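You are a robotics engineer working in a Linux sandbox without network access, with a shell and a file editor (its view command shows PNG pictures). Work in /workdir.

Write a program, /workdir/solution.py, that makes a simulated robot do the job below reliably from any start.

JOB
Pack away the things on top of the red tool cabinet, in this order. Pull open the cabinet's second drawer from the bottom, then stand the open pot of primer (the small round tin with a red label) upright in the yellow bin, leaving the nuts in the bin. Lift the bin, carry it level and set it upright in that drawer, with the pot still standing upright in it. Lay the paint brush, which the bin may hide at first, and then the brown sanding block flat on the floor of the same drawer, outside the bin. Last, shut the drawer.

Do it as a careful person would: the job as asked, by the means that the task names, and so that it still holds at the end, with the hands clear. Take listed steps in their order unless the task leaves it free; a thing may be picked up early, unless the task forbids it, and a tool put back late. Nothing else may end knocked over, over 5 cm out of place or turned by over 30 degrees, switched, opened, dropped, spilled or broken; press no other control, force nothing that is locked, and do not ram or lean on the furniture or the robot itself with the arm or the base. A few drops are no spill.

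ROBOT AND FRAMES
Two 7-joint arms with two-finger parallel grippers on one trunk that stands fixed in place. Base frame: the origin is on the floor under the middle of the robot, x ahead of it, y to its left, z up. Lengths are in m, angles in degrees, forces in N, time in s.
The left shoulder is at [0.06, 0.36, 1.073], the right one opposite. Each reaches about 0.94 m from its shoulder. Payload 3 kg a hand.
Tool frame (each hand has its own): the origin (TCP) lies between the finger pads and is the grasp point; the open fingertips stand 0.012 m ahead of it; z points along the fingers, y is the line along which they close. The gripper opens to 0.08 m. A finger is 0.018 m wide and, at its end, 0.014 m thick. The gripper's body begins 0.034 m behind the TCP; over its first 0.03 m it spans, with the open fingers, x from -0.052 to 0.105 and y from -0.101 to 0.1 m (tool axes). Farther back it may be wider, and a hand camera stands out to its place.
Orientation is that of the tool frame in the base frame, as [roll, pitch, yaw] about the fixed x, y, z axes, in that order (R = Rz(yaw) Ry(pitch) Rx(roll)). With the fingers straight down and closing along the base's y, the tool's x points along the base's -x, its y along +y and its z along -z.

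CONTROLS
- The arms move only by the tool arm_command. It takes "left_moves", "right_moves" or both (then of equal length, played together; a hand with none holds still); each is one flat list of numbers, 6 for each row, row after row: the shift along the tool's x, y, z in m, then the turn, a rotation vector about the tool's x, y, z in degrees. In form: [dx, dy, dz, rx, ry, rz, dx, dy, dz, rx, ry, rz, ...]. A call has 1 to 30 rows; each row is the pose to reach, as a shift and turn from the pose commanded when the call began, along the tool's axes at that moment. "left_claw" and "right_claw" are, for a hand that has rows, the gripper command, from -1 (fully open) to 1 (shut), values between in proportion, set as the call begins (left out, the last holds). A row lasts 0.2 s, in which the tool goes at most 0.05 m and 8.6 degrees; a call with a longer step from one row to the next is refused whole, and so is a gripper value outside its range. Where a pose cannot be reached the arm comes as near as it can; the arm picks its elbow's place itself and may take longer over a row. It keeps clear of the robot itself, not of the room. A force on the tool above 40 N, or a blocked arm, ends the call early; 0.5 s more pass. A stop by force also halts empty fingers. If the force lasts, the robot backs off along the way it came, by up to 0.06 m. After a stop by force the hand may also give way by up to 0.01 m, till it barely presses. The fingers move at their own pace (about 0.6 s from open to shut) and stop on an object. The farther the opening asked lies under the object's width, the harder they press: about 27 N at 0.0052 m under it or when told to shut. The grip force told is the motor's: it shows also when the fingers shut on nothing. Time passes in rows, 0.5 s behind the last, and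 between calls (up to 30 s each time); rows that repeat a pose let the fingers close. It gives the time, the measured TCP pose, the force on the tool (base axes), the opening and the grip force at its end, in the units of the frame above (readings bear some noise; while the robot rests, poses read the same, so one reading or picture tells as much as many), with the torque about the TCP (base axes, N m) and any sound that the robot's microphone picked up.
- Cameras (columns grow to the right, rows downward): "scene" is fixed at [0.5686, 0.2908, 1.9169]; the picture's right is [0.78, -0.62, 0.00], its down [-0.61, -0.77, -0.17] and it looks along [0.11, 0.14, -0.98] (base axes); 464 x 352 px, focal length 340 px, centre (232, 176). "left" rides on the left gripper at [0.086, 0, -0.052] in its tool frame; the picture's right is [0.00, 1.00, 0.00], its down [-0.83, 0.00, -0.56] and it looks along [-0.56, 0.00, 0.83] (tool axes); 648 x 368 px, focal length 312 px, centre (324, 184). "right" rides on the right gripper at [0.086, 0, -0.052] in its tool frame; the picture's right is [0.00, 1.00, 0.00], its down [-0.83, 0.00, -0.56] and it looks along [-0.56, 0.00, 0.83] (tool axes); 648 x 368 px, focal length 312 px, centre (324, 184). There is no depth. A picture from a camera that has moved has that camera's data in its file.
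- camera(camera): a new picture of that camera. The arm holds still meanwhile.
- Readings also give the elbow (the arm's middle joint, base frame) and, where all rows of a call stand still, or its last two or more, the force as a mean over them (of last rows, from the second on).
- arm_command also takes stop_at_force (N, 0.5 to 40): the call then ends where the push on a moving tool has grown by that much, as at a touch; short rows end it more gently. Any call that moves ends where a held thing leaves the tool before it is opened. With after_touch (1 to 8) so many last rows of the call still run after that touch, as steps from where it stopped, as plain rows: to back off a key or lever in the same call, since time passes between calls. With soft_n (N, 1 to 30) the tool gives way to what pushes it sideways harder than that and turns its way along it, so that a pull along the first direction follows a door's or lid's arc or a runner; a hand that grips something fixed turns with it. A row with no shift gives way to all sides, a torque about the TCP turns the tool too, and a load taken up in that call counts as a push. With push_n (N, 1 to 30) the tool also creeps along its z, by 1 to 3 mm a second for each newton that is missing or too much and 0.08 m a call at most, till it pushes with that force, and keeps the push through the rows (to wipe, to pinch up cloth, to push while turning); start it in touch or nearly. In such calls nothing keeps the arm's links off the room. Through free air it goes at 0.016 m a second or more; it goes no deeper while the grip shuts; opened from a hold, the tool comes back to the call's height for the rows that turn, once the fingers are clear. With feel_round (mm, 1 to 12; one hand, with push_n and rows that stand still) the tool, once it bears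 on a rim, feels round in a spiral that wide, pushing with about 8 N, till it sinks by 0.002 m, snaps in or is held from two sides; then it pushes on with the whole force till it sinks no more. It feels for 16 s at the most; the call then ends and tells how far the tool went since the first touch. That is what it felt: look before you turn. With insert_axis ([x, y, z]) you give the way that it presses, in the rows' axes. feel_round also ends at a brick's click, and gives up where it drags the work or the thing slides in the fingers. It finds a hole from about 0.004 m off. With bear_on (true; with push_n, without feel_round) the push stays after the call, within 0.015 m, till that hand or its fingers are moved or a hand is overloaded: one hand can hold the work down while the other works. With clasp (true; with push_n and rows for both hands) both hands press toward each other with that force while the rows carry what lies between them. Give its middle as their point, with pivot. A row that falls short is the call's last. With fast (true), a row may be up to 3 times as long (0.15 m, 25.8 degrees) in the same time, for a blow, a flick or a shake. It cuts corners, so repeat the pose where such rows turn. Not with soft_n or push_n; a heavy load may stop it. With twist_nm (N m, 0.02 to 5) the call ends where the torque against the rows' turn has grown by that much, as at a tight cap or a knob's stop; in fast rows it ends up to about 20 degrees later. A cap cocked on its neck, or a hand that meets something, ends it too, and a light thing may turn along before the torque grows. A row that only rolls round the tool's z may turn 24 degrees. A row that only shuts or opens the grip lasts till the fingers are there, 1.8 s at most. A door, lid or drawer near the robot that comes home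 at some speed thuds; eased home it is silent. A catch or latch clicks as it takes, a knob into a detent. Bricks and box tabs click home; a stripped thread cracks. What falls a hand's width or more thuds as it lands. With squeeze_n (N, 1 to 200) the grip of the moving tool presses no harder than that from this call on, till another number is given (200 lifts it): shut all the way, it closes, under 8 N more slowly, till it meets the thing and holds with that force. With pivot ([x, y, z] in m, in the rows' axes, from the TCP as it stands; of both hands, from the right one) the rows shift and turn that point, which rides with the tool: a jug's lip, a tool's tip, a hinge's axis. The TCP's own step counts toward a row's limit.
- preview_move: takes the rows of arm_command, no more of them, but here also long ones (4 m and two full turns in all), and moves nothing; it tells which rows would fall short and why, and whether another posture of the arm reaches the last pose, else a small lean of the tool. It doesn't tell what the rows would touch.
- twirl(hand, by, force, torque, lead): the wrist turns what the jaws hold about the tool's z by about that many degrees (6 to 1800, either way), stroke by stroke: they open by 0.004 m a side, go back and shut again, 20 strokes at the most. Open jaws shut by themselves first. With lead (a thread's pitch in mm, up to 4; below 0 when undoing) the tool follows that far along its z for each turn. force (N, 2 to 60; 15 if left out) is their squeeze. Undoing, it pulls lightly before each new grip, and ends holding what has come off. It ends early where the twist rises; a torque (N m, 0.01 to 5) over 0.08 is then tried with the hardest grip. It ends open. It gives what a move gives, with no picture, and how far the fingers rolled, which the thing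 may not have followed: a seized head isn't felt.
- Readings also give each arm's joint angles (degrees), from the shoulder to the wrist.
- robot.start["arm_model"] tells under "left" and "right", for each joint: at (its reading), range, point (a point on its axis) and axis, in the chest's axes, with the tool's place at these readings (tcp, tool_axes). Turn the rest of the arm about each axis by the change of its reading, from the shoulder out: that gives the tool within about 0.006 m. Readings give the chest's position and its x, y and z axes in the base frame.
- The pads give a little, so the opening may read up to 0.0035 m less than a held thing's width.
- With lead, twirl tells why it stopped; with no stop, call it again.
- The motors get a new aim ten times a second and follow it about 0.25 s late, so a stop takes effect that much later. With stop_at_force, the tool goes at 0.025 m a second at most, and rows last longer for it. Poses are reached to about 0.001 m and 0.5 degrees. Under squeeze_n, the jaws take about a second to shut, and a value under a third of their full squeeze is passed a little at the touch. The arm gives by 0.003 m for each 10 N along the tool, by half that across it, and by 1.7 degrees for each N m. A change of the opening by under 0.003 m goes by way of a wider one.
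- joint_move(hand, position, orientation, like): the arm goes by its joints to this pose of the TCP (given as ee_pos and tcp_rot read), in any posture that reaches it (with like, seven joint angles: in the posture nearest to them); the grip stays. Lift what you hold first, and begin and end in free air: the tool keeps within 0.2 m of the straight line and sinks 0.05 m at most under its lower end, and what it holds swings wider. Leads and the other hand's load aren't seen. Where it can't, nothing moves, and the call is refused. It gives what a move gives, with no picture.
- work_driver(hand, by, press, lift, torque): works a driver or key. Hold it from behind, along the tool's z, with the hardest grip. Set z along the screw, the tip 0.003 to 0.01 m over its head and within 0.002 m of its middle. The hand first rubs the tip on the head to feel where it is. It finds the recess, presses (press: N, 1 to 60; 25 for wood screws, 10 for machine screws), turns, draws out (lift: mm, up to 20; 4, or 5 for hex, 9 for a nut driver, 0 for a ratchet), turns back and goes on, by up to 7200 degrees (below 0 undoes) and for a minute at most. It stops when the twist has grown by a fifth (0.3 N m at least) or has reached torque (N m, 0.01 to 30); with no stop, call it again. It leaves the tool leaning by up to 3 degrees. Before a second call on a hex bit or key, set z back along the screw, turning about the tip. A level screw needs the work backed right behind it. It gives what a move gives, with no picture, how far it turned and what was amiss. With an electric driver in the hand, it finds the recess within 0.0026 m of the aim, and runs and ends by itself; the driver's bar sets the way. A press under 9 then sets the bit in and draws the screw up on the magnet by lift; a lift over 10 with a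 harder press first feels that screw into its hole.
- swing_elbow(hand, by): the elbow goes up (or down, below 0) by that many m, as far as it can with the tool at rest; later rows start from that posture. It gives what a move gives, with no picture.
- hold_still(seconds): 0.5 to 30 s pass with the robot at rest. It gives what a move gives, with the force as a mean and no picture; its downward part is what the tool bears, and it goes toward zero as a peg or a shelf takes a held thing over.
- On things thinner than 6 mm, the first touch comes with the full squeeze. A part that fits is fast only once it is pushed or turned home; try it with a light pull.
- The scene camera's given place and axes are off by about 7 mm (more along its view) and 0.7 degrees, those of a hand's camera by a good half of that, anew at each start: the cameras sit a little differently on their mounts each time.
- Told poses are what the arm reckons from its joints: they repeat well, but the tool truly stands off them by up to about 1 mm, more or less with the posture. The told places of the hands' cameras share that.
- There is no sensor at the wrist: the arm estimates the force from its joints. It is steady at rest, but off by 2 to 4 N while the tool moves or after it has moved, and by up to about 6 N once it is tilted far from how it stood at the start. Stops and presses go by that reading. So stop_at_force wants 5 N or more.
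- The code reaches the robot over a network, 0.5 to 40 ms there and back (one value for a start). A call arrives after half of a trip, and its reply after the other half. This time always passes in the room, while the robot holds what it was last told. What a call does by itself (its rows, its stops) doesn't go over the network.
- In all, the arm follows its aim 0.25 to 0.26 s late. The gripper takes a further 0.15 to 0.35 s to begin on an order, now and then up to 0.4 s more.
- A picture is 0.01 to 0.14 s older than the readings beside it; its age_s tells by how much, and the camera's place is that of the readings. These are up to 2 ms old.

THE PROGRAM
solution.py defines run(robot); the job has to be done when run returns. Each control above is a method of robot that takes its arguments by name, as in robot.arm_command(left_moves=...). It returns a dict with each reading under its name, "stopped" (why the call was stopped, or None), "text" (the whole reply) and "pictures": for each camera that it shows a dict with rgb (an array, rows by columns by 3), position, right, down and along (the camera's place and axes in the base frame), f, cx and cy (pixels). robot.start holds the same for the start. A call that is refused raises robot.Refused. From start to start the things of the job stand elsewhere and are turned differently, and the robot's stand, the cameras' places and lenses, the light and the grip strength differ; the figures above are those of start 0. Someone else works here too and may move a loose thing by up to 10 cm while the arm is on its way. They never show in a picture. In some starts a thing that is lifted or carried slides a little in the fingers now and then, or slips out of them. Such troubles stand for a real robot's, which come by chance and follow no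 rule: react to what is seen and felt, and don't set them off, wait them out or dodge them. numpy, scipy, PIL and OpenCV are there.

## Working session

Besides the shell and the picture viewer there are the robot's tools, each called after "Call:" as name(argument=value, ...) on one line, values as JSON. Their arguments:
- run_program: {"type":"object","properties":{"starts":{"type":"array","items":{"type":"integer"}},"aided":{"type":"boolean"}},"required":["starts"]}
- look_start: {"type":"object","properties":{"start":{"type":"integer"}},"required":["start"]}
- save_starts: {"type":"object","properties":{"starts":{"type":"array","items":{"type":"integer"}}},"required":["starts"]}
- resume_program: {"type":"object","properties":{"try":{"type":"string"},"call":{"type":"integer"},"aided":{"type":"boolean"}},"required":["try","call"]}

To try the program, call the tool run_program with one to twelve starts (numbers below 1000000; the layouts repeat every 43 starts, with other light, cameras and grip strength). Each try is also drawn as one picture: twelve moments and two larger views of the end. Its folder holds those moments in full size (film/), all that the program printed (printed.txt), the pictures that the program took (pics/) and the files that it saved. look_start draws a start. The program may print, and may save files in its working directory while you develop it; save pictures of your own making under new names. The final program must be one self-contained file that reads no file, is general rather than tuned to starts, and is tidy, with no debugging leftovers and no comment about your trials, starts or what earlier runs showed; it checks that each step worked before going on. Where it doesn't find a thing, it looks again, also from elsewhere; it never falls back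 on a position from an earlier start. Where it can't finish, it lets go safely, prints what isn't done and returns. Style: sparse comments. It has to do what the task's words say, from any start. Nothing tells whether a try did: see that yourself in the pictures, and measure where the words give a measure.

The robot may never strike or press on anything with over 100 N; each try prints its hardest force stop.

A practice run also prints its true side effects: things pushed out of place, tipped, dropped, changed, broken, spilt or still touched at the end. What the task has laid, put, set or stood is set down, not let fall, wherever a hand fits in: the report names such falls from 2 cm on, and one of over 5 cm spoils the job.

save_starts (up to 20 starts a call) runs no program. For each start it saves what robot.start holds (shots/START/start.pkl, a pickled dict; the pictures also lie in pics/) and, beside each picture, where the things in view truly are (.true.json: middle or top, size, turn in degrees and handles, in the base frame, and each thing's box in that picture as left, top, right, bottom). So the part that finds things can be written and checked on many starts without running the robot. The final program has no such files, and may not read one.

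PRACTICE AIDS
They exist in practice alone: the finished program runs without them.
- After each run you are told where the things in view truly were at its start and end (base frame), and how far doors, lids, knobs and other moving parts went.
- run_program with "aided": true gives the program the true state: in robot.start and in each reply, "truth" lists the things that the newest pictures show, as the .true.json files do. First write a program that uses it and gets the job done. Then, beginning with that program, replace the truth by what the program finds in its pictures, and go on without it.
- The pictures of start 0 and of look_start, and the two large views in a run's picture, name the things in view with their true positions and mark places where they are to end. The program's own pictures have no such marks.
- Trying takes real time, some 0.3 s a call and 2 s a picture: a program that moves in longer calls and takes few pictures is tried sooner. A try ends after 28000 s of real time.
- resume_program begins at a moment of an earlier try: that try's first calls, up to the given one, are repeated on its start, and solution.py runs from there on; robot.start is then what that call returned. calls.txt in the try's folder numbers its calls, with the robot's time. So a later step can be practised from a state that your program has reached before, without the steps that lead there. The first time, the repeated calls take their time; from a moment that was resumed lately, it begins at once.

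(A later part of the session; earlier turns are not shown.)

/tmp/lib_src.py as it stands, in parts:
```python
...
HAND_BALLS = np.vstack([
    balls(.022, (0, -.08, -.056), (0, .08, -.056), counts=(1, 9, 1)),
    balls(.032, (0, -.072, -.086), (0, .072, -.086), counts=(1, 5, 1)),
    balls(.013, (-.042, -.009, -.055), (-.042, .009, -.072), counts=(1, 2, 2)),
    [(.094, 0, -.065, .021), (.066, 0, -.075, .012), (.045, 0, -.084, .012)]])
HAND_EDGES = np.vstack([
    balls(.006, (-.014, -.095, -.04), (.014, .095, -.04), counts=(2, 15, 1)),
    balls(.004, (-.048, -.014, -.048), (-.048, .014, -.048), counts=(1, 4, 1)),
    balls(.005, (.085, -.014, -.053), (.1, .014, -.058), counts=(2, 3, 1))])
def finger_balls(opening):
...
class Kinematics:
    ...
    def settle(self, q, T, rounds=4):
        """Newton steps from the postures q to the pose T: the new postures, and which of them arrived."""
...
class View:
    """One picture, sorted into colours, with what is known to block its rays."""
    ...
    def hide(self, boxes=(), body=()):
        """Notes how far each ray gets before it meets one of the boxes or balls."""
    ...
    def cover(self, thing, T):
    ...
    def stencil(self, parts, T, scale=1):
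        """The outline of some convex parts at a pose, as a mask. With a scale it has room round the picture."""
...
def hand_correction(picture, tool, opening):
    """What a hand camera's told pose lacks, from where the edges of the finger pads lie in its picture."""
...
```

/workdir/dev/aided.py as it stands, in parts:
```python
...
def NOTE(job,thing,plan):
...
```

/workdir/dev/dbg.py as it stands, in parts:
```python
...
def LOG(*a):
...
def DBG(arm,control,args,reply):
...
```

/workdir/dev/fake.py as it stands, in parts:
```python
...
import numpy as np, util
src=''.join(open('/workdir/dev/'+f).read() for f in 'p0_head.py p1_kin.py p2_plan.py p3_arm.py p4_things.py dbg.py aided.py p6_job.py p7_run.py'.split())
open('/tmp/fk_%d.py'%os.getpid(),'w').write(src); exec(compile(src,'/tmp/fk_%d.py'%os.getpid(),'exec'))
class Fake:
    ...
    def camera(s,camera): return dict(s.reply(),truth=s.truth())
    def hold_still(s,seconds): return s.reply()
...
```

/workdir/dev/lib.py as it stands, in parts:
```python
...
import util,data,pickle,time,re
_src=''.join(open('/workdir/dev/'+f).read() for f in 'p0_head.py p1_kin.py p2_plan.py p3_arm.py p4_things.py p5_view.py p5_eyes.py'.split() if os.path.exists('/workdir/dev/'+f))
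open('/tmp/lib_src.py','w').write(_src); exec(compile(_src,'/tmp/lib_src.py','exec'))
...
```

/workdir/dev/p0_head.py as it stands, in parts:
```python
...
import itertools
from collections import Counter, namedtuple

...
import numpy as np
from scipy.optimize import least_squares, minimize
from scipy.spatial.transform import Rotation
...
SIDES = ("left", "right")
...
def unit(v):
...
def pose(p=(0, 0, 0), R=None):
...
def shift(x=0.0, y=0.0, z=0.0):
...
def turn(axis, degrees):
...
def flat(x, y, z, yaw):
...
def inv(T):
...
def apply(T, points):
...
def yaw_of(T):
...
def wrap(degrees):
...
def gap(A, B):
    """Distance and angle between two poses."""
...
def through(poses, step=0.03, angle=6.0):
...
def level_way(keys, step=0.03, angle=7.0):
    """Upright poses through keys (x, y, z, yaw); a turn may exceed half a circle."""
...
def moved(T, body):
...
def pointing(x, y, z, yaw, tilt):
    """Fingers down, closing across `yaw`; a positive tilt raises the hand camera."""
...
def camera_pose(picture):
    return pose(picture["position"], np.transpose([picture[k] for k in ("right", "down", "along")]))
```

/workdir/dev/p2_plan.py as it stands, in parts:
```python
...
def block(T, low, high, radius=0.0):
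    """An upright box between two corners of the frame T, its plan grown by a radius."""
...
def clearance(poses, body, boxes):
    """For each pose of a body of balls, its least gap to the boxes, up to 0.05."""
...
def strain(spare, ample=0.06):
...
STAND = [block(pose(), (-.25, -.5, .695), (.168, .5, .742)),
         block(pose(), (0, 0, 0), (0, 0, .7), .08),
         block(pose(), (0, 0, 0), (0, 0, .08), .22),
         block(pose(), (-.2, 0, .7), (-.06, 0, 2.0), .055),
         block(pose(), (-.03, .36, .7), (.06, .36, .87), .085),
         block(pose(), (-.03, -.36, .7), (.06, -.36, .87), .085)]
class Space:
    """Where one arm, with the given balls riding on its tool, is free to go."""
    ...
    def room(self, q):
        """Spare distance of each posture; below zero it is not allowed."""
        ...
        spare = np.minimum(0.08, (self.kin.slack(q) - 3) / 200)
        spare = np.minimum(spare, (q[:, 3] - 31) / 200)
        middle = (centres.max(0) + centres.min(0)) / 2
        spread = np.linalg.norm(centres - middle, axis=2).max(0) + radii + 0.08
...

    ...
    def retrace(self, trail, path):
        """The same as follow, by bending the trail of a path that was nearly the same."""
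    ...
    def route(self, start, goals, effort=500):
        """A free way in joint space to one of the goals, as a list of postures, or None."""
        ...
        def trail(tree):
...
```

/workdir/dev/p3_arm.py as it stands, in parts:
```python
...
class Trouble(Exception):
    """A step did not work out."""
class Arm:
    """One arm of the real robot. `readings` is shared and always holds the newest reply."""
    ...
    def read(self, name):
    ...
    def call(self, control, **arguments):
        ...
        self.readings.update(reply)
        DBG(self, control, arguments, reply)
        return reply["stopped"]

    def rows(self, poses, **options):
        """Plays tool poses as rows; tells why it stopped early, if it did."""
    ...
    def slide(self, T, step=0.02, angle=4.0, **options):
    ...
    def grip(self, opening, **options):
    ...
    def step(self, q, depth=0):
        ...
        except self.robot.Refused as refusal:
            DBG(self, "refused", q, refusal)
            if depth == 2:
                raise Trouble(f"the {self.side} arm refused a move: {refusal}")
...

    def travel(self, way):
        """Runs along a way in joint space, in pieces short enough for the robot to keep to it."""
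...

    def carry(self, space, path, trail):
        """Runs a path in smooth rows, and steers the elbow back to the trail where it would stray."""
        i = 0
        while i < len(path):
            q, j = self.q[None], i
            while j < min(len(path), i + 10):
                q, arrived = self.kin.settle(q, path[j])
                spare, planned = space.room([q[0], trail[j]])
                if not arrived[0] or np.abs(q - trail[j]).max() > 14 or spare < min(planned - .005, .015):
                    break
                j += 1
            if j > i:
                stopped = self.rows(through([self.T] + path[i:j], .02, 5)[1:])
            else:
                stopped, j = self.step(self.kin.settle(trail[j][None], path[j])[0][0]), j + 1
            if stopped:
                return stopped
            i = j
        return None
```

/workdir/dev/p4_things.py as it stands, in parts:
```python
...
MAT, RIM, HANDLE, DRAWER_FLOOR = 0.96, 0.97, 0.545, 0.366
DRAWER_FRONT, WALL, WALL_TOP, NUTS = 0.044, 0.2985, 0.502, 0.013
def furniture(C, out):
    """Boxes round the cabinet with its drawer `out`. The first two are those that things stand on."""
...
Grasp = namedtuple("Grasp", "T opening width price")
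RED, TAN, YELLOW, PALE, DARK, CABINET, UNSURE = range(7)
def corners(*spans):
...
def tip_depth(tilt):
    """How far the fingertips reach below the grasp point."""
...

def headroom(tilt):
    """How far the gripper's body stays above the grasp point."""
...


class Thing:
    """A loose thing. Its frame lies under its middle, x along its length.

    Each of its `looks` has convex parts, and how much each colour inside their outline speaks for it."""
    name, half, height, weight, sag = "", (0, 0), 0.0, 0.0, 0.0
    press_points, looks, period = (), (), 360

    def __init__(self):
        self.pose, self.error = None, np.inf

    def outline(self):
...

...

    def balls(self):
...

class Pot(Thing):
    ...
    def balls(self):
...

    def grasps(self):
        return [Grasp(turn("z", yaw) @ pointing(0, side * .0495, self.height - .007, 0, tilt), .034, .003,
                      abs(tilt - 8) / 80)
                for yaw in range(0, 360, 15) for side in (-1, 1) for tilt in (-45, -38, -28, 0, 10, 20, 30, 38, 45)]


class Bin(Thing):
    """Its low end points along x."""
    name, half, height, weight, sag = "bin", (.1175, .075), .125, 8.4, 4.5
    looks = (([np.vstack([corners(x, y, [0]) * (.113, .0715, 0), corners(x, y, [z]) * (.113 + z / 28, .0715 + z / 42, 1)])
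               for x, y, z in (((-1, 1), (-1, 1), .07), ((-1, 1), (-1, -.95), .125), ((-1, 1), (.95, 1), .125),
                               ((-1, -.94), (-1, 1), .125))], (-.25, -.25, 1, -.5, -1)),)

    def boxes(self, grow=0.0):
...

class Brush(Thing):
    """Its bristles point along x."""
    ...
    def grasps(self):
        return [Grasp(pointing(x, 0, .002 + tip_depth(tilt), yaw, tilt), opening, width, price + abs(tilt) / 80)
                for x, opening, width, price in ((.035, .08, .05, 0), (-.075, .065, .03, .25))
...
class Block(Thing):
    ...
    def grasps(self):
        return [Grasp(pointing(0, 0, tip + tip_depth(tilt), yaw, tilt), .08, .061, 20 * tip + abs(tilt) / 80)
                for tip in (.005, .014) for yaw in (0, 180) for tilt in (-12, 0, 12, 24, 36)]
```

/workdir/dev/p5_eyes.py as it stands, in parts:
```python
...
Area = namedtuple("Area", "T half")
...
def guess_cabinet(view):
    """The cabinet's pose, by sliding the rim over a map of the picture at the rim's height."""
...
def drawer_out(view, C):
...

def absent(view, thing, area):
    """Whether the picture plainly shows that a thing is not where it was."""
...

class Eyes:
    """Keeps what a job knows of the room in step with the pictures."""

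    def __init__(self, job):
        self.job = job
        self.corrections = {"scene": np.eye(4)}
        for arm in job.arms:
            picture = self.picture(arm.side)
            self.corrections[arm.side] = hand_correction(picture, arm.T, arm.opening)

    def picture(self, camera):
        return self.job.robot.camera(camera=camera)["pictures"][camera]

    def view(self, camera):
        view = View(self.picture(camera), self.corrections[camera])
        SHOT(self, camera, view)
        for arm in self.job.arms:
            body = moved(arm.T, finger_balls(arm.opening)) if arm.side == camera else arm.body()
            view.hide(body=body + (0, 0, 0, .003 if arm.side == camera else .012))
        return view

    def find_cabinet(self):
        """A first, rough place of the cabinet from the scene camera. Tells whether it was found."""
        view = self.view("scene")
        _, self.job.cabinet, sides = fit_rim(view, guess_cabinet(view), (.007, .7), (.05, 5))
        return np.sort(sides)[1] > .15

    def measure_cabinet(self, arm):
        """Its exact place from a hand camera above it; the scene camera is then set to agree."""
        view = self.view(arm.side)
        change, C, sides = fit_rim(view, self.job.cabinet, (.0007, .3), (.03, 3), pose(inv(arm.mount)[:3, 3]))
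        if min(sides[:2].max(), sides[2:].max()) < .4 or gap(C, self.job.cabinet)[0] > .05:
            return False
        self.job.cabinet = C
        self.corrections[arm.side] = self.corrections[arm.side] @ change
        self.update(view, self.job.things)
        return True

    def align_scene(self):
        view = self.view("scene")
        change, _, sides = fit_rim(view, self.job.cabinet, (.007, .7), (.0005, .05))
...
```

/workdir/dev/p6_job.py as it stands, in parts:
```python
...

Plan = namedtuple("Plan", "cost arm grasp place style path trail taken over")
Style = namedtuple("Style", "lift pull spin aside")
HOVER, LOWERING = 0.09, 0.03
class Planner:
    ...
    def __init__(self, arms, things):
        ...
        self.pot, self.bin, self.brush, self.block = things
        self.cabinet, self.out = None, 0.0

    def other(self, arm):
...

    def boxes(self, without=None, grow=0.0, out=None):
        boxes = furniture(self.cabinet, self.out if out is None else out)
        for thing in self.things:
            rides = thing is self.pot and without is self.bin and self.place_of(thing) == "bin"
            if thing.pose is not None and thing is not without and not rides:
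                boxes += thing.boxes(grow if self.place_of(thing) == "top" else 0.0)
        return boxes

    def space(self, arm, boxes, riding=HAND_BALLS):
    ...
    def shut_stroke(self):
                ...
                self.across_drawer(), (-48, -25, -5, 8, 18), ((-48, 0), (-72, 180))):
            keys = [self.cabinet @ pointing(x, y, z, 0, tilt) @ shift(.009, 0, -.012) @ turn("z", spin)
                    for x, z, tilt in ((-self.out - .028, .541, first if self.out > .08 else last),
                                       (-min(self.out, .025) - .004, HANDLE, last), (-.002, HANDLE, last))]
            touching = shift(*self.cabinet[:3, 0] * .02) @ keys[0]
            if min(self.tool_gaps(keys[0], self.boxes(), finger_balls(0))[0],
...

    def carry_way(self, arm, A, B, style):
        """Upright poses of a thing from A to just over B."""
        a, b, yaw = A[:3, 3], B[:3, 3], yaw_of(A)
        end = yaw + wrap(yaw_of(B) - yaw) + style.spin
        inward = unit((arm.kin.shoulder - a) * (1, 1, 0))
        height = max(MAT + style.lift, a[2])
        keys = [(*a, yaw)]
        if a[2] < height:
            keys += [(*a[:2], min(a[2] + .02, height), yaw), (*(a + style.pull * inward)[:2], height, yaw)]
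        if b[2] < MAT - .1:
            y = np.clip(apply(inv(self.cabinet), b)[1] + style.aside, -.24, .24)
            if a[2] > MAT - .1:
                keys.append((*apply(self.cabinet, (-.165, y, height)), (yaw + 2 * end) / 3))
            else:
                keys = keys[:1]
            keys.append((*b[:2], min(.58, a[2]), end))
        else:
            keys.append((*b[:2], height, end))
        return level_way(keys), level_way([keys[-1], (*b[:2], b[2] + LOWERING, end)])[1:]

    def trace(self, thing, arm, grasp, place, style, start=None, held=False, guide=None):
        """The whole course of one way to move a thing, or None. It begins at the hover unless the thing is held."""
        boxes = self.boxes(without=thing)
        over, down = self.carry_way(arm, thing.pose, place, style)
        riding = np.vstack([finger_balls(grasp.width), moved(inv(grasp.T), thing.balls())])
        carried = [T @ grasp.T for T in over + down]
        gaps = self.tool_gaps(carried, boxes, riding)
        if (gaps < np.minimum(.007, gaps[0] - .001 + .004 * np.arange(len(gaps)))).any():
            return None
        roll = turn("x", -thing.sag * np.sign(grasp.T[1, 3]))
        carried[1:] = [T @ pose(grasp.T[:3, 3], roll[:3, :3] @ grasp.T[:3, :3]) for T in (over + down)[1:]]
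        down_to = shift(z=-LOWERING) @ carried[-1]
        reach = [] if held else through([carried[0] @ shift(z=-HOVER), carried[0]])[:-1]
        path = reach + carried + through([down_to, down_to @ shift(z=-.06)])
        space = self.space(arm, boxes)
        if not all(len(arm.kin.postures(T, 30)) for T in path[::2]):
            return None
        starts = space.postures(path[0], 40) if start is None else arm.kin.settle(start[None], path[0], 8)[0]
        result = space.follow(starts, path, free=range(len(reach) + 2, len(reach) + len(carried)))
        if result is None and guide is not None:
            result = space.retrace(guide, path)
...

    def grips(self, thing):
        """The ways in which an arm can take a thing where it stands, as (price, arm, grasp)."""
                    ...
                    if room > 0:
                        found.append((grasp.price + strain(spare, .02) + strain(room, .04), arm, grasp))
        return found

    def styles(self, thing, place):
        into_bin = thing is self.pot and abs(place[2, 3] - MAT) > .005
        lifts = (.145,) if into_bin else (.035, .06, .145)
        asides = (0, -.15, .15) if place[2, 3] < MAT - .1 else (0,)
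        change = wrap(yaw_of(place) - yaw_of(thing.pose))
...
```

```bash
cd /workdir; grep -h -E "heard" runs/018_start*/printed.txt | sed 's/ F\[.*q\[[^]]*\]//' | sed 's/the force on the tool changed by as much as was asked; the commanded pose is now the measured one/TOUCH/' | cut -c1-200 | head -20; grep -h -E "^  #33[5-9]" runs/018_start14/printed.txt | cut -c1-420; tail -n 12 runs/018_start14/calls.txt | cut -c1-250 | head -7
```

```text
  #257 380.5 l arm_c moves=8 stop_at_force=18 p[0.558, 0.276, 0.547] stopped in row 8 (left hand): the force on the tool changed by as much as was asked; the commanded pose now lies on the row's line,
  #189 275.4 l arm_c moves=20 p[0.512, -0.033, 1.104] stopped in row 13 (left hand): the held thing left the tool; the commanded pose is now the measured one heard: thud, thud, thud, thud
  #210 314.9 l arm_c moves=20 p[0.731, 0.374, 1.122] stopped in row 20 (left hand): the held thing left the tool; the commanded pose is now the measured one heard: thud
  #336 529.8 r arm_c moves=8 stop_at_force=18 p[0.702, -0.007, 0.54] stopped in row 8 (right hand): the force on the tool changed by as much as was asked; the commanded pose now lies on the row's line
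  #291 429.4 r arm_c moves=8 stop_at_force=18 p[0.541, -0.099, 0.546] stopped in row 8 (right hand): the force on the tool changed by as much as was asked; the commanded pose now lies on the row's lin
  #307 461.2 r arm_c moves=8 stop_at_force=18 p[0.54, -0.15, 0.546] stopped in row 8 (right hand): the force on the tool changed by as much as was asked; the commanded pose now lies on the row's line,
  #335 527.6 r arm_c moves=8 p[0.682, -0.025, 0.54] F[0.3, -4.0, -2.8] T[0.07, -0.18, 0.05] w0.0 27.7 q[12, 88, 15, 70, 145, 46, 0] 
  #336 529.8 r arm_c moves=8 stop_at_force=18 p[0.702, -0.007, 0.54] F[-0.1, -3.5, 3.2] T[0.32, -0.22, 0.35] w0.0 28.1 q[15, 92, 15, 61, 144, 42, 3] stopped in row 8 (right hand): the force on the tool changed by as much as was asked; the commanded pose now lies on the row's line, as far along as the tool got heard: click
  #337 530.4 r arm_c moves=2 p[0.701, -0.007, 0.54] F[1.1, -0.3, 0.3] T[0.09, 0.08, 0.03] w0.014 0.0 q[15, 92, 15, 61, 144, 42, 3] stopped in row 1 (right hand): the force on the tool passed its limit at 40 N (the readings are from after the stop); the commanded pose is now the measured one
  #338 532.1 r joint dq 2.5 p[0.566, 0.067, 0.524] F[2.1, -0.3, -0.5] T[0.19, -0.15, 0.25] w0.0 0.1 q[21, 89, 14, 79, 144, 62, 16] 
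  #339 533.2 r joint dq 2.3 p[0.555, 0.107, 0.655] F[1.2, 0.8, -1.0] T[0.29, -0.35, 0.11] w0.0 0.0 q[23, 73, 11, 93, 132, 74, 21] 
336 529.8 s arm_command
337 530.4 s arm_command
338 532.1 s joint_move
339 533.2 s joint_move
340 534.4 s joint_move
341 535.7 s joint_move
342 537.1 s joint_move
```

```bash
cd /workdir/dev; mkdir -p old && cp p*_*.py old/ && python - <<'EOF'
import re
def sub(f,a,b,n=1):
    s=open(f).read(); assert s.count(a)>=1,(f,a); assert n!=1 or s.count(a)==1,(f,a,s.count(a)); open(f,'w').write(s.replace(a,b))
sub('p0_head.py','from collections import Counter, namedtuple','from collections import namedtuple')
sub('p0_head.py','import least_squares, minimize','import least_squares')
sub('p2_plan.py','''        spare = np.minimum(spare, (q[:, 3] - 31) / 200)
''','''        spare = np.minimum(spare, np.minimum(q[:, 3] - 31, 162 - q[:, 3]) / 200)
''')
# ---- arm
sub('p3_arm.py','        DBG(self, control, arguments, reply)\n','        DBG(self, control, arguments, reply)  #D\n')
sub('p3_arm.py','            DBG(self, "refused", q, refusal)\n','            DBG(self, "refused", q, refusal)  #D\n')
s=open('p3_arm.py').read()
s=s[:s.index('\n    def carry')]+'''    def carry(self, space, path, trail):
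        """Runs a path in smooth rows, and steers the elbow back to the trail where it would stray."""
        i = 0
        while i < len(path):
            q, j = self.q[None], i
            while j < min(len(path), i + 6):
                q, arrived = self.kin.settle(q, path[j])
                spare, planned = space.room([q[0], trail[j]])
                if not arrived[0] or np.abs(q - trail[j]).max() > 14 or spare < min(planned - .005, .015):
                    break
                j += 1
            if j > i:
                stopped = self.rows(through([self.T] + path[i:j], .02, 5)[1:])
            else:
                try:
                    stopped = self.step(self.kin.settle(trail[i][None], path[i])[0][0])
                except Trouble:
                    stopped = self.slide(path[i])
            if stopped:
                return stopped
            i = max(j, i + 1)
        return None
'''
open('p3_arm.py','w').write(s)
# ---- things
s=open('p4_things.py').read()
a=s.index('def headroom'); b=s.index('class Thing')
s=s[:a]+'''def deepest(at, most, boxes):
    """The greatest depth, up to `most`, at which the hand of a grasp `at(depth)` keeps off some boxes."""
    depths = np.arange(most, .005, -.001)
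    free = clearance([at(d) for d in depths], np.vstack([HAND_BALLS, HAND_EDGES]), boxes) > .004
    return depths[np.argmax(free)] if free.any() else depths[-1]


'''+s[b:]
s=s.replace('''    name, half, height, weight, sag = "", (0, 0), 0.0, 0.0, 0.0
    press_points, looks, period = (), (), 360

    def __init__(self):
        self.pose, self.error = None, np.inf
''','''    name, half, height, weight = "", (0, 0), 0.0, 0.0
    press_points, looks, period, least_fit = (), (), 360, .7

    def __init__(self):
        self.pose, self.error, self.fell = None, np.inf, False

    def sag(self, opening):
        """By how many degrees it hangs askew from fingers that stand so far open."""
        return 0.0
''')
a=s.index('    def grasps(self):\n        return [Grasp(turn("z", yaw) @ pointing(0, side * .0495'); b=s.index('class Bin')
s=s[:a]+'''    def grasps(self):
        grasps, tin = [], [block(pose(), (0, 0, 0), (0, 0, self.height), .052)]
        for side, tilt in itertools.product((-1, 1), (-45, -38, -28, 0, 10, 20, 30, 38, 45)):
            def at(depth):
                return pointing(0, side * .0495, self.height - depth, 0, tilt)

            deep = deepest(at, .031 - tip_depth(tilt), tin)
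            grasps += [Grasp(turn("z", yaw) @ at(depth), .034, .003, abs(tilt - 8) / 80 + 50 * (.019 - depth))
                       for depth in np.arange(deep, .005, -.009) for yaw in range(0, 360, 15)]
        return grasps


'''+s[b:]
s=s.replace('''    name, half, height, weight, sag = "bin", (.1175, .075), .125, 8.4, 4.5
''','''    name, half, height, weight, least_fit = "bin", (.1175, .075), .125, 8.4, .55
''')
a=s.index('    def grasps(self):\n        return [Grasp(pointing(0, side * .0695'); b=s.index('class Brush')
s=s[:a]+'''    def sag(self, opening):
        return float(np.clip(3.5 + 2000 * (opening - .003), 3.5, 11))

    def grasps(self):
        grasps, solid = [], [block(pose(), (-.1175, -.075, 0), (.1175, .075, self.height))]
        for side, yaw, tilt in itertools.product((-1, 1), (0, 180), (-10, 0, 10, 20, 28)):
            def at(depth):
                return pointing(0, side * .0695, self.height - depth, yaw, tilt)

            depth = deepest(at, .035 - tip_depth(tilt), solid)
            grasps.append(Grasp(at(depth), .03, .003, abs(tilt) / 40 + 50 * (.023 - depth)))
        return grasps


'''+s[b:]
s=s.replace('pointing(x, 0, .002 + tip_depth(tilt), yaw, tilt)','pointing(x, 0, .001 + tip_depth(tilt), yaw, tilt)')
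s=s.replace('for tip in (.005, .014) for yaw','for tip in (.003, .014) for yaw')
open('p4_things.py','w').write(s)
# ---- eyes
s=open('p5_eyes.py').read()
s=s[:s.index('class Eyes')]+'''class Eyes:
    """Keeps what a job knows of the room in step with the pictures."""

    def __init__(self, job):
        self.job = job
        self.corrections = {"scene": np.eye(4)}
        for arm in job.arms:
            self.corrections[arm.side] = hand_correction(self.picture(arm.side), arm.T, arm.opening)

    def picture(self, camera):
        return SHOT(self, camera)  #D
        return self.job.robot.camera(camera=camera)["pictures"][camera]

    def view(self, camera):
        view = View(self.picture(camera), self.corrections[camera])
        for arm in self.job.arms:
            body = moved(arm.T, finger_balls(arm.opening)) if arm.side == camera else arm.body()
            view.hide(body=body + (0, 0, 0, .003 if arm.side == camera else .012))
        return view

    def find_cabinet(self):
        """A first, rough place of the cabinet from the scene camera. Tells whether it was found."""
        view = self.view("scene")
        _, self.job.cabinet, sides = fit_rim(view, guess_cabinet(view), (.007, .7), (.05, 5))
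        CAB(self, "find", sides)  #D
        return np.sort(sides)[1] > .15

    def measure_cabinet(self, arm):
        """Its exact place from a hand camera above it. Tells whether enough of its rim was seen."""
        view = self.view(arm.side)
        change, C, sides = fit_rim(view, self.job.cabinet, (.0007, .3), (.03, 3), pose(inv(arm.mount)[:3, 3]))
        if min(sides[:2].max(), sides[2:].max()) < .4 or gap(C, self.job.cabinet)[0] > .05:
            CAB(self, "measure FAILED", sides)  #D
            return False
        self.job.cabinet = C
        CAB(self, "measure", sides)  #D
        self.corrections[arm.side] = self.corrections[arm.side] @ change
        self.update(view, self.job.things)
        return True

    def align_scene(self):
        change, _, sides = fit_rim(self.view("scene"), self.job.cabinet, (.007, .7), (.0005, .05))
        if np.sort(sides)[1] > .15:
            self.corrections["scene"] = self.corrections["scene"] @ change

    def areas(self, thing):
        job = self.job
        areas = {"top": Area(job.cabinet @ shift(.26, 0, MAT), (.216, .326))}
        if job.out > .15:
            areas["drawer"] = Area(job.cabinet @ shift((DRAWER_FRONT + .06 - job.out) / 2, 0, DRAWER_FLOOR),
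                                   ((job.out + .06 - DRAWER_FRONT) / 2, .285))
        if thing is job.pot and job.bin.pose is not None:
            areas["bin"] = Area(job.bin.pose @ shift(z=NUTS), (.11, .068))
        return areas

    def discover(self, view, thing):
        """The best plain sighting of a thing wherever it may stand, or None."""
        found = [(name == "bin", sight(view, thing, area)) for name, area in self.areas(thing).items()]
        SIGHT(thing, found)  #D
        found = [(inside, s.fit * s.shown ** .3, s) for inside, s in found if plausible(thing, s, expected=False)]
        return max(found, key=lambda f: f[:2])[2] if found else None

    def recognise(self, view, thing):
        """A sighting of a thing at or near its last place, or None. Forgets that place if it is plainly empty."""
        area = self.areas(thing).get(self.job.place_of(thing))
        if area is None:
            return None
        sighting = sight(view, thing, area, thing.pose)
        SIGHT(thing, [("near", sighting)])  #D
        if sighting.pose is not None:
            way = gap(sighting.pose, thing.pose)[0]
            if way < .14 and plausible(thing, sighting, expected=way < .03):
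                return sighting
        if absent(view, thing, area):
            self.job.put(thing, None)
        return None

    def follow(self, view, thing):
        """Moves a thing to where the view shows it. Tells whether it was seen."""
        sighting = None if thing.pose is None else self.recognise(view, thing)
        if thing.pose is None:
            sighting = self.discover(view, thing)
        if sighting is None:
            return False
        T, before = sighting.pose, thing.pose
        error = .005 * np.linalg.norm(T[:3, 3] - view.eye) / sighting.shown ** 2
        if before is not None:
            spin = wrap((yaw_of(T) - yaw_of(before)) * 360 / thing.period) * thing.period / 360 if thing.period else 0
            T = flat(*T[:3, 3], yaw_of(before) + spin)
            if error > 1.5 * thing.error and gap(T, before)[0] + np.radians(abs(spin)) * thing.half[0] < 2.5 * error:
                return True
        self.job.put(thing, T, error)
        return True

    def update(self, view, things):
        """Follows some things in a view. Gives those that were seen."""
        job, seen = self.job, []
        fixed = furniture(job.cabinet, job.out)
        view.hide(fixed[:1] + fixed[6:12] + STAND)
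        rim = view.stencil([corners(*spans, (MAT, RIM)) for spans in (
            ((.02, .046), (-.35, .35)), ((.475, .5), (-.35, .35)),
            ((.02, .5), (-.35, -.324)), ((.02, .5), (.324, .35)))], job.cabinet)
        view.colours = np.where(rim & (view.colours == RED), CABINET, view.colours)
        for thing in (job.bin, job.pot, job.block, job.brush):
            if thing in things and self.follow(view, thing):
                seen.append(thing)
            if thing is job.bin and thing.pose is not None:
                view.hide(thing.boxes())
            if thing is job.pot and thing.pose is not None:
                view.cover(thing, thing.pose)
        CHECK(self, view, things, seen)  #D
        return seen

    def survey(self, camera="scene"):
        return self.update(self.view(camera), self.job.things)

    def drawer(self):
        """How far the scene camera sees the drawer stand out; None if it doesn't."""
        view, fixed = self.view("scene"), furniture(self.job.cabinet, 0)
        view.hide(fixed[:1] + fixed[6:8] + STAND)
        return drawer_out(view, self.job.cabinet)

    def inspect(self, arm, thing):
        """Measures a thing anew from close by. Tells whether it was seen."""
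        thing.error = np.inf
        return thing in self.update(self.view(arm.side), [thing])

    def look_past(self, arm, held, things):
        view = self.view(arm.side)
        view.cover(held, held.pose)
        return self.update(view, things)
'''
s=s.replace('''def absent(view''','''def plausible(thing, sighting, expected):
    """Whether a match is the thing. More is asked of one that lies where the thing was not expected."""
    fit, shown = (thing.least_fit, .18) if expected else (thing.least_fit + .14, .4)
    return sighting.fit > fit and sighting.shown > shown and sighting.clear > .12


def absent(view''')
open('p5_eyes.py','w').write(s)
# ---- planner
f='p6_job.py'
sub(f,'"cost arm grasp place style path trail taken over"','"cost arm grasp hold place style path trail taken over low"')
sub(f,'''        self.cabinet, self.out = None, 0.0
''','''        self.cabinet, self.out, self.failed = None, 0.0, []
''')
sub(f,'''    def boxes(self, without=None, grow=0.0, out=None):
        boxes = furniture(self.cabinet, self.out if out is None else out)
        for thing in self.things:
            rides = thing is self.pot and without is self.bin and self.place_of(thing) == "bin"
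            if thing.pose is not None and thing is not without and not rides:
                boxes += thing.boxes(grow if self.place_of(thing) == "top" else 0.0)
        return boxes
''','''    def rides(self, thing, carrier):
        return thing is self.pot and carrier is self.bin and self.place_of(thing) == "bin"

    def put(self, thing, T, error=np.inf):
        """Notes a thing's pose, or with None that it is lost."""
        if self.rides(self.pot, thing):
            self.put(self.pot, None if T is None else T @ inv(thing.pose) @ self.pot.pose)
        thing.pose, thing.error = T, error

    def set_out(self, out):
        for thing in self.things:
            if thing.pose is not None and thing.pose[2, 3] < MAT - .1:
                thing.pose = shift(*self.cabinet[:3, 0] * (self.out - out)) @ thing.pose
        self.out = out

    def boxes(self, without=None, grow=0.0):
        """The obstacles. Things on the mat may be grown, and then one that is lost fills the whole mat."""
        boxes = furniture(self.cabinet, self.out)
        for thing in self.things:
            if thing.pose is None:
                boxes += [block(self.cabinet, (.03, -.34, MAT), (.49, .34, MAT + thing.height))] * (grow > 0)
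            elif thing is not without and not self.rides(thing, without):
                boxes += thing.boxes(grow if self.place_of(thing) == "top" else 0.0)
        return boxes
''')
sub(f,'''                    for x, z, tilt in ((-self.out - .028, .541, first if self.out > .08 else last),
                                       (-min(self.out, .025) - .004, HANDLE, last), (-.002, HANDLE, last))]
''','''                    for x, tilt in ((-self.out - .028, first if self.out > .08 else last),
                                    (-min(self.out, .025) - .004, last), (-.002, last))]
''')
sub(f,'''            keys = [self.cabinet @ pointing(x, y, z, 0, tilt) @ shift(.009, 0, -.012) @ turn("z", spin)
''','''            keys = [self.cabinet @ pointing(x, y, HANDLE + (.002 if tilt < -20 else -.004), 0, tilt)
                    @ shift(.009, 0, -.012) @ turn("z", spin)
''')
s=open(f).read()
a=s.index('    def carry_way'); b=s.index('    def grips')
s=s[:a]+'''    def carry_way(self, arm, A, B, style):
        """Upright poses of a thing from A to over B, and from there to just above B."""
        a, b, yaw = A[:3, 3], B[:3, 3], yaw_of(A)
        end = yaw + wrap(yaw_of(B) - yaw) + style.spin
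        inward = unit((arm.kin.shoulder - a) * (1, 1, 0))
        height = style.lift + (MAT if max(a[2], b[2]) > MAT - .1 else DRAWER_FLOOR)
        keys = [(*a, yaw)]
        if a[2] < height - .008:
            keys += [(*a[:2], min(a[2] + .02, height), yaw), (*(a + style.pull * inward)[:2], height, yaw)]
        height = keys[-1][2]
        if a[2] > MAT - .1 > b[2]:
            y = np.clip(apply(inv(self.cabinet), b)[1] + style.aside, -.24, .24)
            keys.append((*apply(self.cabinet, (-.165, y, height)), (yaw + 2 * end) / 3))
            height = .58
        keys.append((*b[:2], height, end))
        return level_way(keys), level_way([keys[-1], (*b[:2], b[2] + LOWERING, end)])[1:]

    def trace(self, thing, arm, grasp, place, style, start=None, held=False, guide=None):
        """The whole course of one way to move a thing, or None. It begins at the hover unless the thing is held."""
        boxes = self.boxes(without=thing)
        over, down = self.carry_way(arm, thing.pose, place, style)
        riding = np.vstack([finger_balls(grasp.width), moved(inv(grasp.T), thing.balls())])
        gaps = self.tool_gaps([T @ grasp.T for T in over + down], boxes, riding)
        if (gaps < np.minimum(.007, gaps[0] - .001 + .004 * np.arange(len(gaps)))).any():
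            return None
        roll = turn("x", -thing.sag(arm.opening if held else grasp.width) * np.sign(grasp.T[1, 3]))
        hold = pose(grasp.T[:3, 3], roll[:3, :3] @ grasp.T[:3, :3])
        G, rest = thing.pose @ grasp.T, place @ hold
        reach = [arm.T] if held else through([G @ shift(z=-HOVER), G])
        carried = reach + [T @ hold for T in over[1:] + down]
        path = carried + through([rest, rest @ shift(z=-.06)])
        space = self.space(arm, boxes)
        if not all(len(arm.kin.postures(T, 30)) for T in path[::2]):
            return None
        starts = space.postures(path[0], 40) if start is None else arm.kin.settle(start[None], path[0], 8)[0]
        result = space.follow(starts, path, free=range(len(reach) + (not held), len(carried)))
        if result is None and guide is not None:
            result = space.retrace(guide, path)
        if result is None:
            return None
        cost = result[0] + strain(gaps, .03).mean() + len(path) / 150
        if thing.press_points and self.bin.pose is not None:
            cost += strain(min(np.linalg.norm((T - self.bin.pose)[:2, 3]) for T in over) - .12, .15)
        return Plan(cost, arm, grasp, hold, place, style, path, result[1],
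                    len(reach) - 1, len(carried) - len(down) - 1, len(carried) - 1)

'''+s[b:]
s=s.replace('''                        found.append((grasp.price + strain(spare, .02) + strain(room, .04), arm, grasp))
''','''                        tried = sum(np.less(gap(G, F), (.03, 20)).all() for F in self.failed)
                        found.append((grasp.price + strain(spare, .02) + strain(room, .04) + tried, arm, grasp))
''')
s=s.replace('''        lifts = (.145,) if into_bin else (.035, .06, .145)
''','''        lifts = (.16, .145) if into_bin else (.04, .06, .145)
''')
open(f,'w').write(s)
EOF
cat > p7_run.py <<'EOF'


class Job(Planner):
    """Does the steps in their order, and looks before and after each."""

    def __init__(self, robot):
        readings = dict(robot.start, **robot.hold_still(seconds=.5))
        super().__init__([Arm(robot, side, readings) for side in SIDES], [Pot(), Bin(), Brush(), Block()])
        self.robot, self.readings = robot, readings
        self.eyes = Eyes(self)

    def go(self, arm, goals):
        """Moves an empty hand to one of some postures, wide of the loose things where it can."""
        goals = np.atleast_2d(goals)
        for grow in (.1, .04, .005, 0):
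            space = Space(arm.kin, self.boxes(grow=grow), self.other(arm).body(), arm.riding())
            if grow == 0 or space.room(np.vstack([arm.q, goals])).min() > 0:
                way = space.route(arm.q, goals, 150 if grow else 1500)
                if way:
                    return arm.travel(way)
        raise Trouble(f"no free way for the {arm.side} arm")

    def choose_parking(self):
        """For each arm a folded posture that is out of the way and out of the scene camera's view."""
        eye = self.robot.start["pictures"]["scene"]["position"]
        watched = apply(self.cabinet, [(x, y, z) for y in np.linspace(-.33, .33, 7) for x, z in (
            (.03, MAT), (.25, MAT), (.47, MAT), (-.3, HANDLE), (-.15, DRAWER_FLOOR))])
        lines = np.linspace(watched, eye, 30)
        for arm in self.arms:
            q = np.array([(a, b, 0, c, 0, 180 - b - c, d) for a in range(-90, 31, 15)
                          for b, c in ((-45, 150), (-60, 150), (-70, 150)) for d in (-60, 0, 60)], float)
            space = Space(arm.kin, furniture(self.cabinet, .375), np.zeros((0, 4)), arm.riding())
            centres, radii, _ = arm.kin.body(q, arm.riding())
            hidden = [(np.linalg.norm(lines[:, :, None] - c, axis=3) < radii).any((0, 2)).mean() for c in centres]
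            inward = (np.sign(arm.kin.shoulder[1]) * centres[..., 1] - radii).min(1)
            forward = (apply(inv(self.cabinet), centres)[..., 0] + radii).max(1)
            cost = 8 * np.array(hidden) + 3 * strain(space.room(q)) + 3 * strain(inward, .2) + forward
            arm.parked = q[np.argmin(cost + np.abs(q - arm.q).sum(1) / 2000)]

    def park(self, *arms):
        for arm in sorted(arms or self.arms, key=lambda a: -a.T[0, 3]):
            if np.abs(arm.q - arm.parked).max() > 10:
                self.go(arm, arm.parked)

    def looks_at(self, target, span, count):
        """Takes a hand camera to several places that see a target, and yields its arm at each."""
        used = []
        for _ in range(count):
            arm, postures = self.viewpoint(target, span, used) or (None, None)
            if arm is None:
                return
            self.park(self.other(arm))
            self.go(arm, postures)
            used.append((arm.T @ arm.mount)[:3, 3])
            yield arm

    def search(self, thing):
        """Looks for a thing with a hand camera from several sides. Tells whether it was seen."""
        LOG("SEARCH", thing.name)  #D
        spots = [] if thing.pose is None else [(thing.pose[:3, 3], .35)]
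        spots.append((apply(self.cabinet, (.25, 0, MAT)), .45))
        if self.out > .15:
            spots.append((apply(self.cabinet, (.02 - self.out / 2, 0, DRAWER_FLOOR)), .45))
        return any(thing in self.eyes.survey(arm.side) for spot in spots for arm in self.looks_at(*spot, 3))

    def find(self, *things):
        self.park()
        seen = self.eyes.survey()
        for thing in things:
            if thing not in seen and not self.search(thing):
                raise Trouble(f"the {thing.name} is not to be seen standing on the cabinet or in the drawer")

    def get_bearings(self):
        self.eyes.find_cabinet()
        self.choose_parking()
        self.park()
        if not any(self.eyes.find_cabinet() for _ in range(2)) or not any(
                map(self.eyes.measure_cabinet, self.looks_at(apply(self.cabinet, (.25, 0, MAT)), .47, 4))):
            raise Trouble("the tool cabinet was not found")
        self.park()
        self.eyes.align_scene()
        self.eyes.survey()
        for thing in self.things:
            if thing.pose is None:
                self.search(thing)

    def begin(self, stroke, opening):
        if stroke is None:
            raise Trouble("no arm can make the stroke")
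        arm, _, q, note = stroke
        self.park(self.other(arm))
        arm.grip(opening)
        self.go(arm, q)
        return arm, note

    def inward(self, way):
        return shift(*self.cabinet[:3, 0] * way)

    def short_of(self, arm, T):
        """How much farther into the cabinet a tool pose lies than the hand."""
        return self.cabinet[:3, 0] @ (T - arm.T)[:3, 3]

    def check_drawer(self):
        self.park()
        seen = self.eyes.drawer()
        OUT(self, seen)  #D
        if seen is not None and abs(seen + .006 - self.out) > .025:
            self.set_out(seen + .006)

    def run_drawer(self, stroke, out, opening, width, away):
        """Grips the handle or a side wall and runs the drawer to `out`."""
        arm, G = self.begin(stroke, opening)
        if not arm.slide(G, stop_at_force=10):
            arm.grip(0, soft_n=5, squeeze_n=12)
            arm.grip(0, squeeze_n=200)
            start = arm.T
            if width / 4 < arm.opening < width + .01:
                arm.slide(self.inward(self.out - out) @ start, step=.012)
            if width / 4 < arm.opening:
                self.set_out(self.out + self.short_of(arm, start))
            arm.grip(opening)
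        arm.slide(away(arm.T))

    def draw_out(self, stroke, out):
        arm, (_, dipped, end, _) = self.begin(stroke, 0)
        if not arm.slide(dipped, stop_at_force=8):
            arm.slide(end, step=.012, angle=2)
            self.set_out(max(self.out, out + .004 + self.short_of(arm, end)))
        arm.slide(self.inward(.03) @ shift(z=.045) @ arm.T)

    @staticmethod
    def first_stroke(plan, outs):
        return next(((stroke, out) for out in outs if (stroke := plan(out))), (None, 0))

    def open_drawer(self):
        self.get_bearings()
        for _ in range(6):
            if self.out < .11:
                self.run_drawer(*self.first_stroke(self.handle_stroke, (.16, .14, .12)), .06, .026,
                                lambda T: T @ shift(z=-.025))
            else:
                self.draw_out(*self.first_stroke(self.hook_stroke, (.365, .35, .335)))
            self.check_drawer()
            if self.out > .325:
                return
        raise Trouble("the drawer did not come open")

    def push_home(self, stroke):
        arm, (_, near, home) = self.begin(stroke, 0)
        clicked = False
        if not arm.slide(near, step=.01, angle=2):
            arm.slide(self.inward(.012) @ home, step=.003, stop_at_force=15)
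            clicked = "click" in self.readings["text"]
        self.set_out(max(0.0, self.short_of(arm, home) - (.01 if clicked else .002)))
        arm.slide(self.inward(-.025) @ arm.T, step=.008)

    def shut_drawer(self):
        self.find(*self.things)
        if [self.place_of(thing) for thing in self.things] != ["bin"] + ["drawer"] * 3:
            raise Trouble("not all things lie where they belong")
        for _ in range(7):
            stroke = self.shut_stroke()
            if stroke:
                self.push_home(stroke)
            else:
                outs = [out for out in (.22, .24, .26, .29) if out < self.out - .02]
                self.run_drawer(*self.first_stroke(self.wall_stroke, outs), .034, .008, lambda T: shift(z=.04) @ T)
            self.check_drawer()
            if self.out < .003:
                return
        raise Trouble("the drawer did not shut")

    def drag(self, thing):
        arm, keys = self.begin(self.drag_stroke(thing), 0)
        before = thing.pose
        LOG("DRAG", thing.name)  #D
        if self.eyes.inspect(arm, thing) and np.less(gap(before, thing.pose), (.025, 10)).all():
            point = apply(inv(before), keys[2][:3, 3])
            above, touch, end = (shift(*apply(thing.pose, point) - keys[2][:3, 3]) @ T for T in keys[1:])
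            if not arm.slide(above, stop_at_force=8) and arm.slide(shift(z=-.008) @ touch, .004, stop_at_force=5):
                arm.slide(shift(z=arm.T[2, 3] - touch[2, 3]) @ end, .008, 2, push_n=8,
                          insert_axis=(-arm.T[2, :3]).tolist())
                self.put(thing, shift(*(arm.T - touch)[:2, 3]) @ thing.pose)
            arm.slide(shift(z=.04) @ arm.T @ shift(z=-.02))

    def aim(self, thing, plan):
        """Takes the open hand over a thing and fits the plan to what it sees from there. Gives that plan, or None."""
        arm, planned = plan.arm, thing.pose
        self.park(self.other(arm))
        arm.grip(.08)
        self.go(arm, plan.trail[0])
        self.eyes.survey()
        for _ in range(3):
            if not self.eyes.inspect(arm, thing) or not np.less(gap(planned, thing.pose), (.03, 15)).all():
                return None
            plan = self.trace(thing, arm, plan.grasp, plan.place, plan.style, arm.q, guide=plan.trail)
            if plan is None or gap(planned, thing.pose)[0] < .01:
                break
            planned = thing.pose
            arm.slide(plan.path[0])
        return plan

    def take(self, thing, plan):
        """Grips a thing from the hover. Tells whether the fingers hold it."""
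        arm, G = plan.arm, plan.path[plan.taken]
        if plan.grasp.opening < .08:
            arm.grip(plan.grasp.opening)
        if not arm.slide(plan.path[1], stop_at_force=8) and arm.slide(G, stop_at_force=8):
            arm.slide(arm.T @ shift(z=-.001))
        if gap(arm.T, G)[0] < .007:
            arm.grip(0)
            if self.holds(plan):
                return True
        self.let_go(plan)
        thing.error = np.inf
        return False

    @staticmethod
    def holds(plan):
        return max(.0008, plan.grasp.width - .008) < plan.arm.opening < plan.grasp.width + .008

    @staticmethod
    def let_go(plan):
        plan.arm.grip(min(.08, plan.grasp.width + .025))
        plan.arm.slide(plan.arm.T @ shift(z=-.06))

    def advance(self, thing, plan, first, last):
        """Carries a thing along a part of its plan. Tells whether it got there in the fingers."""
        arm, part = plan.arm, slice(first + 1, last + 1)
        stopped = arm.carry(self.space(arm, self.boxes(without=thing)), plan.path[part], plan.trail[part])
        T = arm.T @ inv(plan.hold)
        self.put(thing, flat(*T[:3, 3], yaw_of(T)))
        HELD(self, thing, plan)  #D
        return not stopped and self.holds(plan)

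    def replan(self, thing, plan, goal):
        """A plan from where the thing is held now: to the same place if that is still good, else to another."""
        arm, place = plan.arm, plan.place
        if goal == "bin" and self.bin.pose is not None:
            place = flat(*self.places_in_bin()[0][1][:3, 3], yaw_of(place))
        turned = wrap(yaw_of(place) - yaw_of(thing.pose))
        planned = sum(wrap(yaw_of(B) - yaw_of(A)) for A, B in itertools.pairwise(
            T @ inv(plan.hold) for T in [arm.T] + plan.path[self.nearest(plan):plan.low + 1]))
        style = plan.style._replace(spin=360 * round((planned - turned) / 360))
        fresh = None
        if goal != "bin" or self.bin.pose is not None:
            fresh = self.trace(thing, arm, plan.grasp, place, style, arm.q, True, plan.trail[self.nearest(plan):])
        for other in dict.fromkeys([goal, "top"]):
            if fresh is None:
                LOG("REPLAN", other)  #D
                goal, fresh = other, self.plan_move(thing, self.places(thing, other, arm), [(0, arm, plan.grasp)], arm.q)
        return fresh, goal

    @staticmethod
    def nearest(plan):
        return min(range(plan.taken, plan.low + 1), key=lambda i: np.dot(gap(plan.path[i], plan.arm.T), (1, .004)))

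    def set_down(self, thing, arm, way):
        """Lowers a held thing till it bears, by at most `way`."""
        lowest = shift(z=-way) @ arm.T
        for _ in range(3):
            height = arm.T[2, 3]
            stopped = arm.slide(lowest, step=.005, stop_at_force=5 + .9 * thing.weight)
            if not stopped or height - arm.T[2, 3] < .003 or arm.T[2, 3] < lowest[2, 3] + .02 or arm.opening < .0008:
                return

    def deliver(self, thing, plan, goal):
        """Lifts a gripped thing, carries it over its place, looks at that once more and sets it down."""
        arm = plan.arm
        arm.slide(plan.path[plan.taken + 1], step=.005, angle=1.5)
        self.advance(thing, plan, plan.taken, plan.taken)
        arrived = False
        for leg in range(5):
            if not self.holds(plan):
                break
            fresh, goal = self.replan(thing, plan, goal)
            if fresh is None and leg > 0:
                break
            plan = fresh or plan._replace(taken=plan.taken + 1)
            if leg > 0 and gap(plan.path[plan.over], arm.T)[0] < .025:
                arrived = self.advance(thing, plan, plan.taken, plan.low)
                break
            if self.advance(thing, plan, plan.taken, plan.over):
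                self.look_ahead(thing, plan)
        held = self.holds(plan)
        if held:
            self.set_down(thing, arm, LOWERING + .012 if arrived else self.drop_of(thing) + .012)
            HELD(self, thing, plan)  #D
        thing.fell = not self.holds(plan)
        self.put(thing, plan.place if arrived else shift(z=-self.drop_of(thing)) @ thing.pose,
                 np.inf if thing.fell or not arrived else .006)
        self.let_go(plan)

    def look_ahead(self, thing, plan):
        """Looks for things that may have been moved about the place of a held thing."""
        level = plan.place[2, 3] > MAT - .1
        near = [t for t in self.things if t is not thing and not self.rides(t, thing)
                and t.pose is not None and (t.pose[2, 3] > MAT - .1) == level]
        if near:
            self.eyes.look_past(plan.arm, thing, near)

    def drop_of(self, thing):
        """How high a held thing hangs over the mat or the drawer's floor."""
        x, _, z = apply(inv(self.cabinet), thing.pose[:3, 3])
        return z - (MAT if x > .03 and z > MAT - .1 else DRAWER_FLOOR)

    def places(self, thing, goal, arm=None):
        if goal == "bin":
            return self.places_in_bin() if self.bin.pose is not None else []
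        if goal == "drawer":
            return self.places_in_drawer(thing)
        return self.places_on_top(thing, arm or self.nearest_arm(thing.pose))

    def next_moves(self, thing, goal):
        """What to move next, where to and its places there: the goal if it can be reached, else somewhere handier."""
        if goal == "bin":
            thing.pose = flat(*thing.pose[:3, 3], yaw_of(self.bin.pose))
            takers = [arm for arm in self.arms if self.can_fill(arm, self.bin.pose) > .005]
            if takers:
                yield thing, goal, self.places(thing, goal)
                yield thing, "top", self.places(thing, "top", takers[0])
            yield self.bin, "top", self.places_for_bin()
            yield thing, "top", self.places(thing, "top", self.nearest_arm(self.bin.pose))
        else:
            yield thing, goal, self.places(thing, goal)
            if not thing.press_points:
                yield thing, "top", self.places(thing, "top")

    def move(self, thing, goal, places):
        """Tries once to move a thing to one of some places. Tells whether there was a way to try."""
        plan = self.plan_move(thing, places, self.grips(thing))
        if plan:
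            NOTE(self, thing, plan)  #D
            aimed = self.aim(thing, plan)
            if aimed and self.take(thing, aimed):
                self.deliver(thing, aimed, goal)
            else:
                LOG("FAILED", "aim" if not aimed else "take")  #D
                self.failed.append(plan.path[plan.taken])
        return plan is not None

    def bring(self, thing, goal):
        """Moves a thing to the bin or the drawer, first nearer if it is out of easy reach."""
        needed = (self.bin, self.pot) if thing in (self.bin, self.pot) else (thing,)
        for _ in range(12):
            self.find(*needed)
            if thing is self.bin and self.place_of(self.pot) != "bin":
                raise Trouble("the pot no longer stands in the bin")
            if self.place_of(thing) == goal:
                if not thing.fell or not self.move(thing, goal, self.places(thing, goal)):
                    return
            elif not any(self.move(*move) for move in self.next_moves(thing, goal)):
                if not thing.press_points:
                    raise Trouble(f"no arm can move the {thing.name}")
                self.drag(thing)
        raise Trouble(f"the {thing.name} did not get into the {goal}")

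    def give_up(self):
        """Frees the hands; loads have been set down by then."""
        try:
            for arm in self.arms:
                if arm.parked is not None:
                    self.park(arm)
        except (Trouble, self.robot.Refused) as trouble:
            print(f"An arm stays where it is: {trouble}.")


def run(robot):
    job = Job(robot)
    steps = [("open the drawer", job.open_drawer),
             ("stand the pot in the bin", lambda: job.bring(job.pot, "bin")),
             ("set the bin in the drawer", lambda: job.bring(job.bin, "drawer")),
             ("lay the brush in the drawer", lambda: job.bring(job.brush, "drawer")),
             ("lay the sanding block in the drawer", lambda: job.bring(job.block, "drawer")),
             ("shut the drawer", job.shut_drawer)]
    for i, (_, step) in enumerate(steps):
        try:
            step()
        except (Trouble, robot.Refused) as trouble:
            job.give_up()
            print(f"Stopped: {trouble}. Not done: {', '.join(name for name, _ in steps[i:])}.")
            return
    print("All things are packed away and the drawer is shut.")
EOF
python --version
```

```text
Python 3.13.15
```

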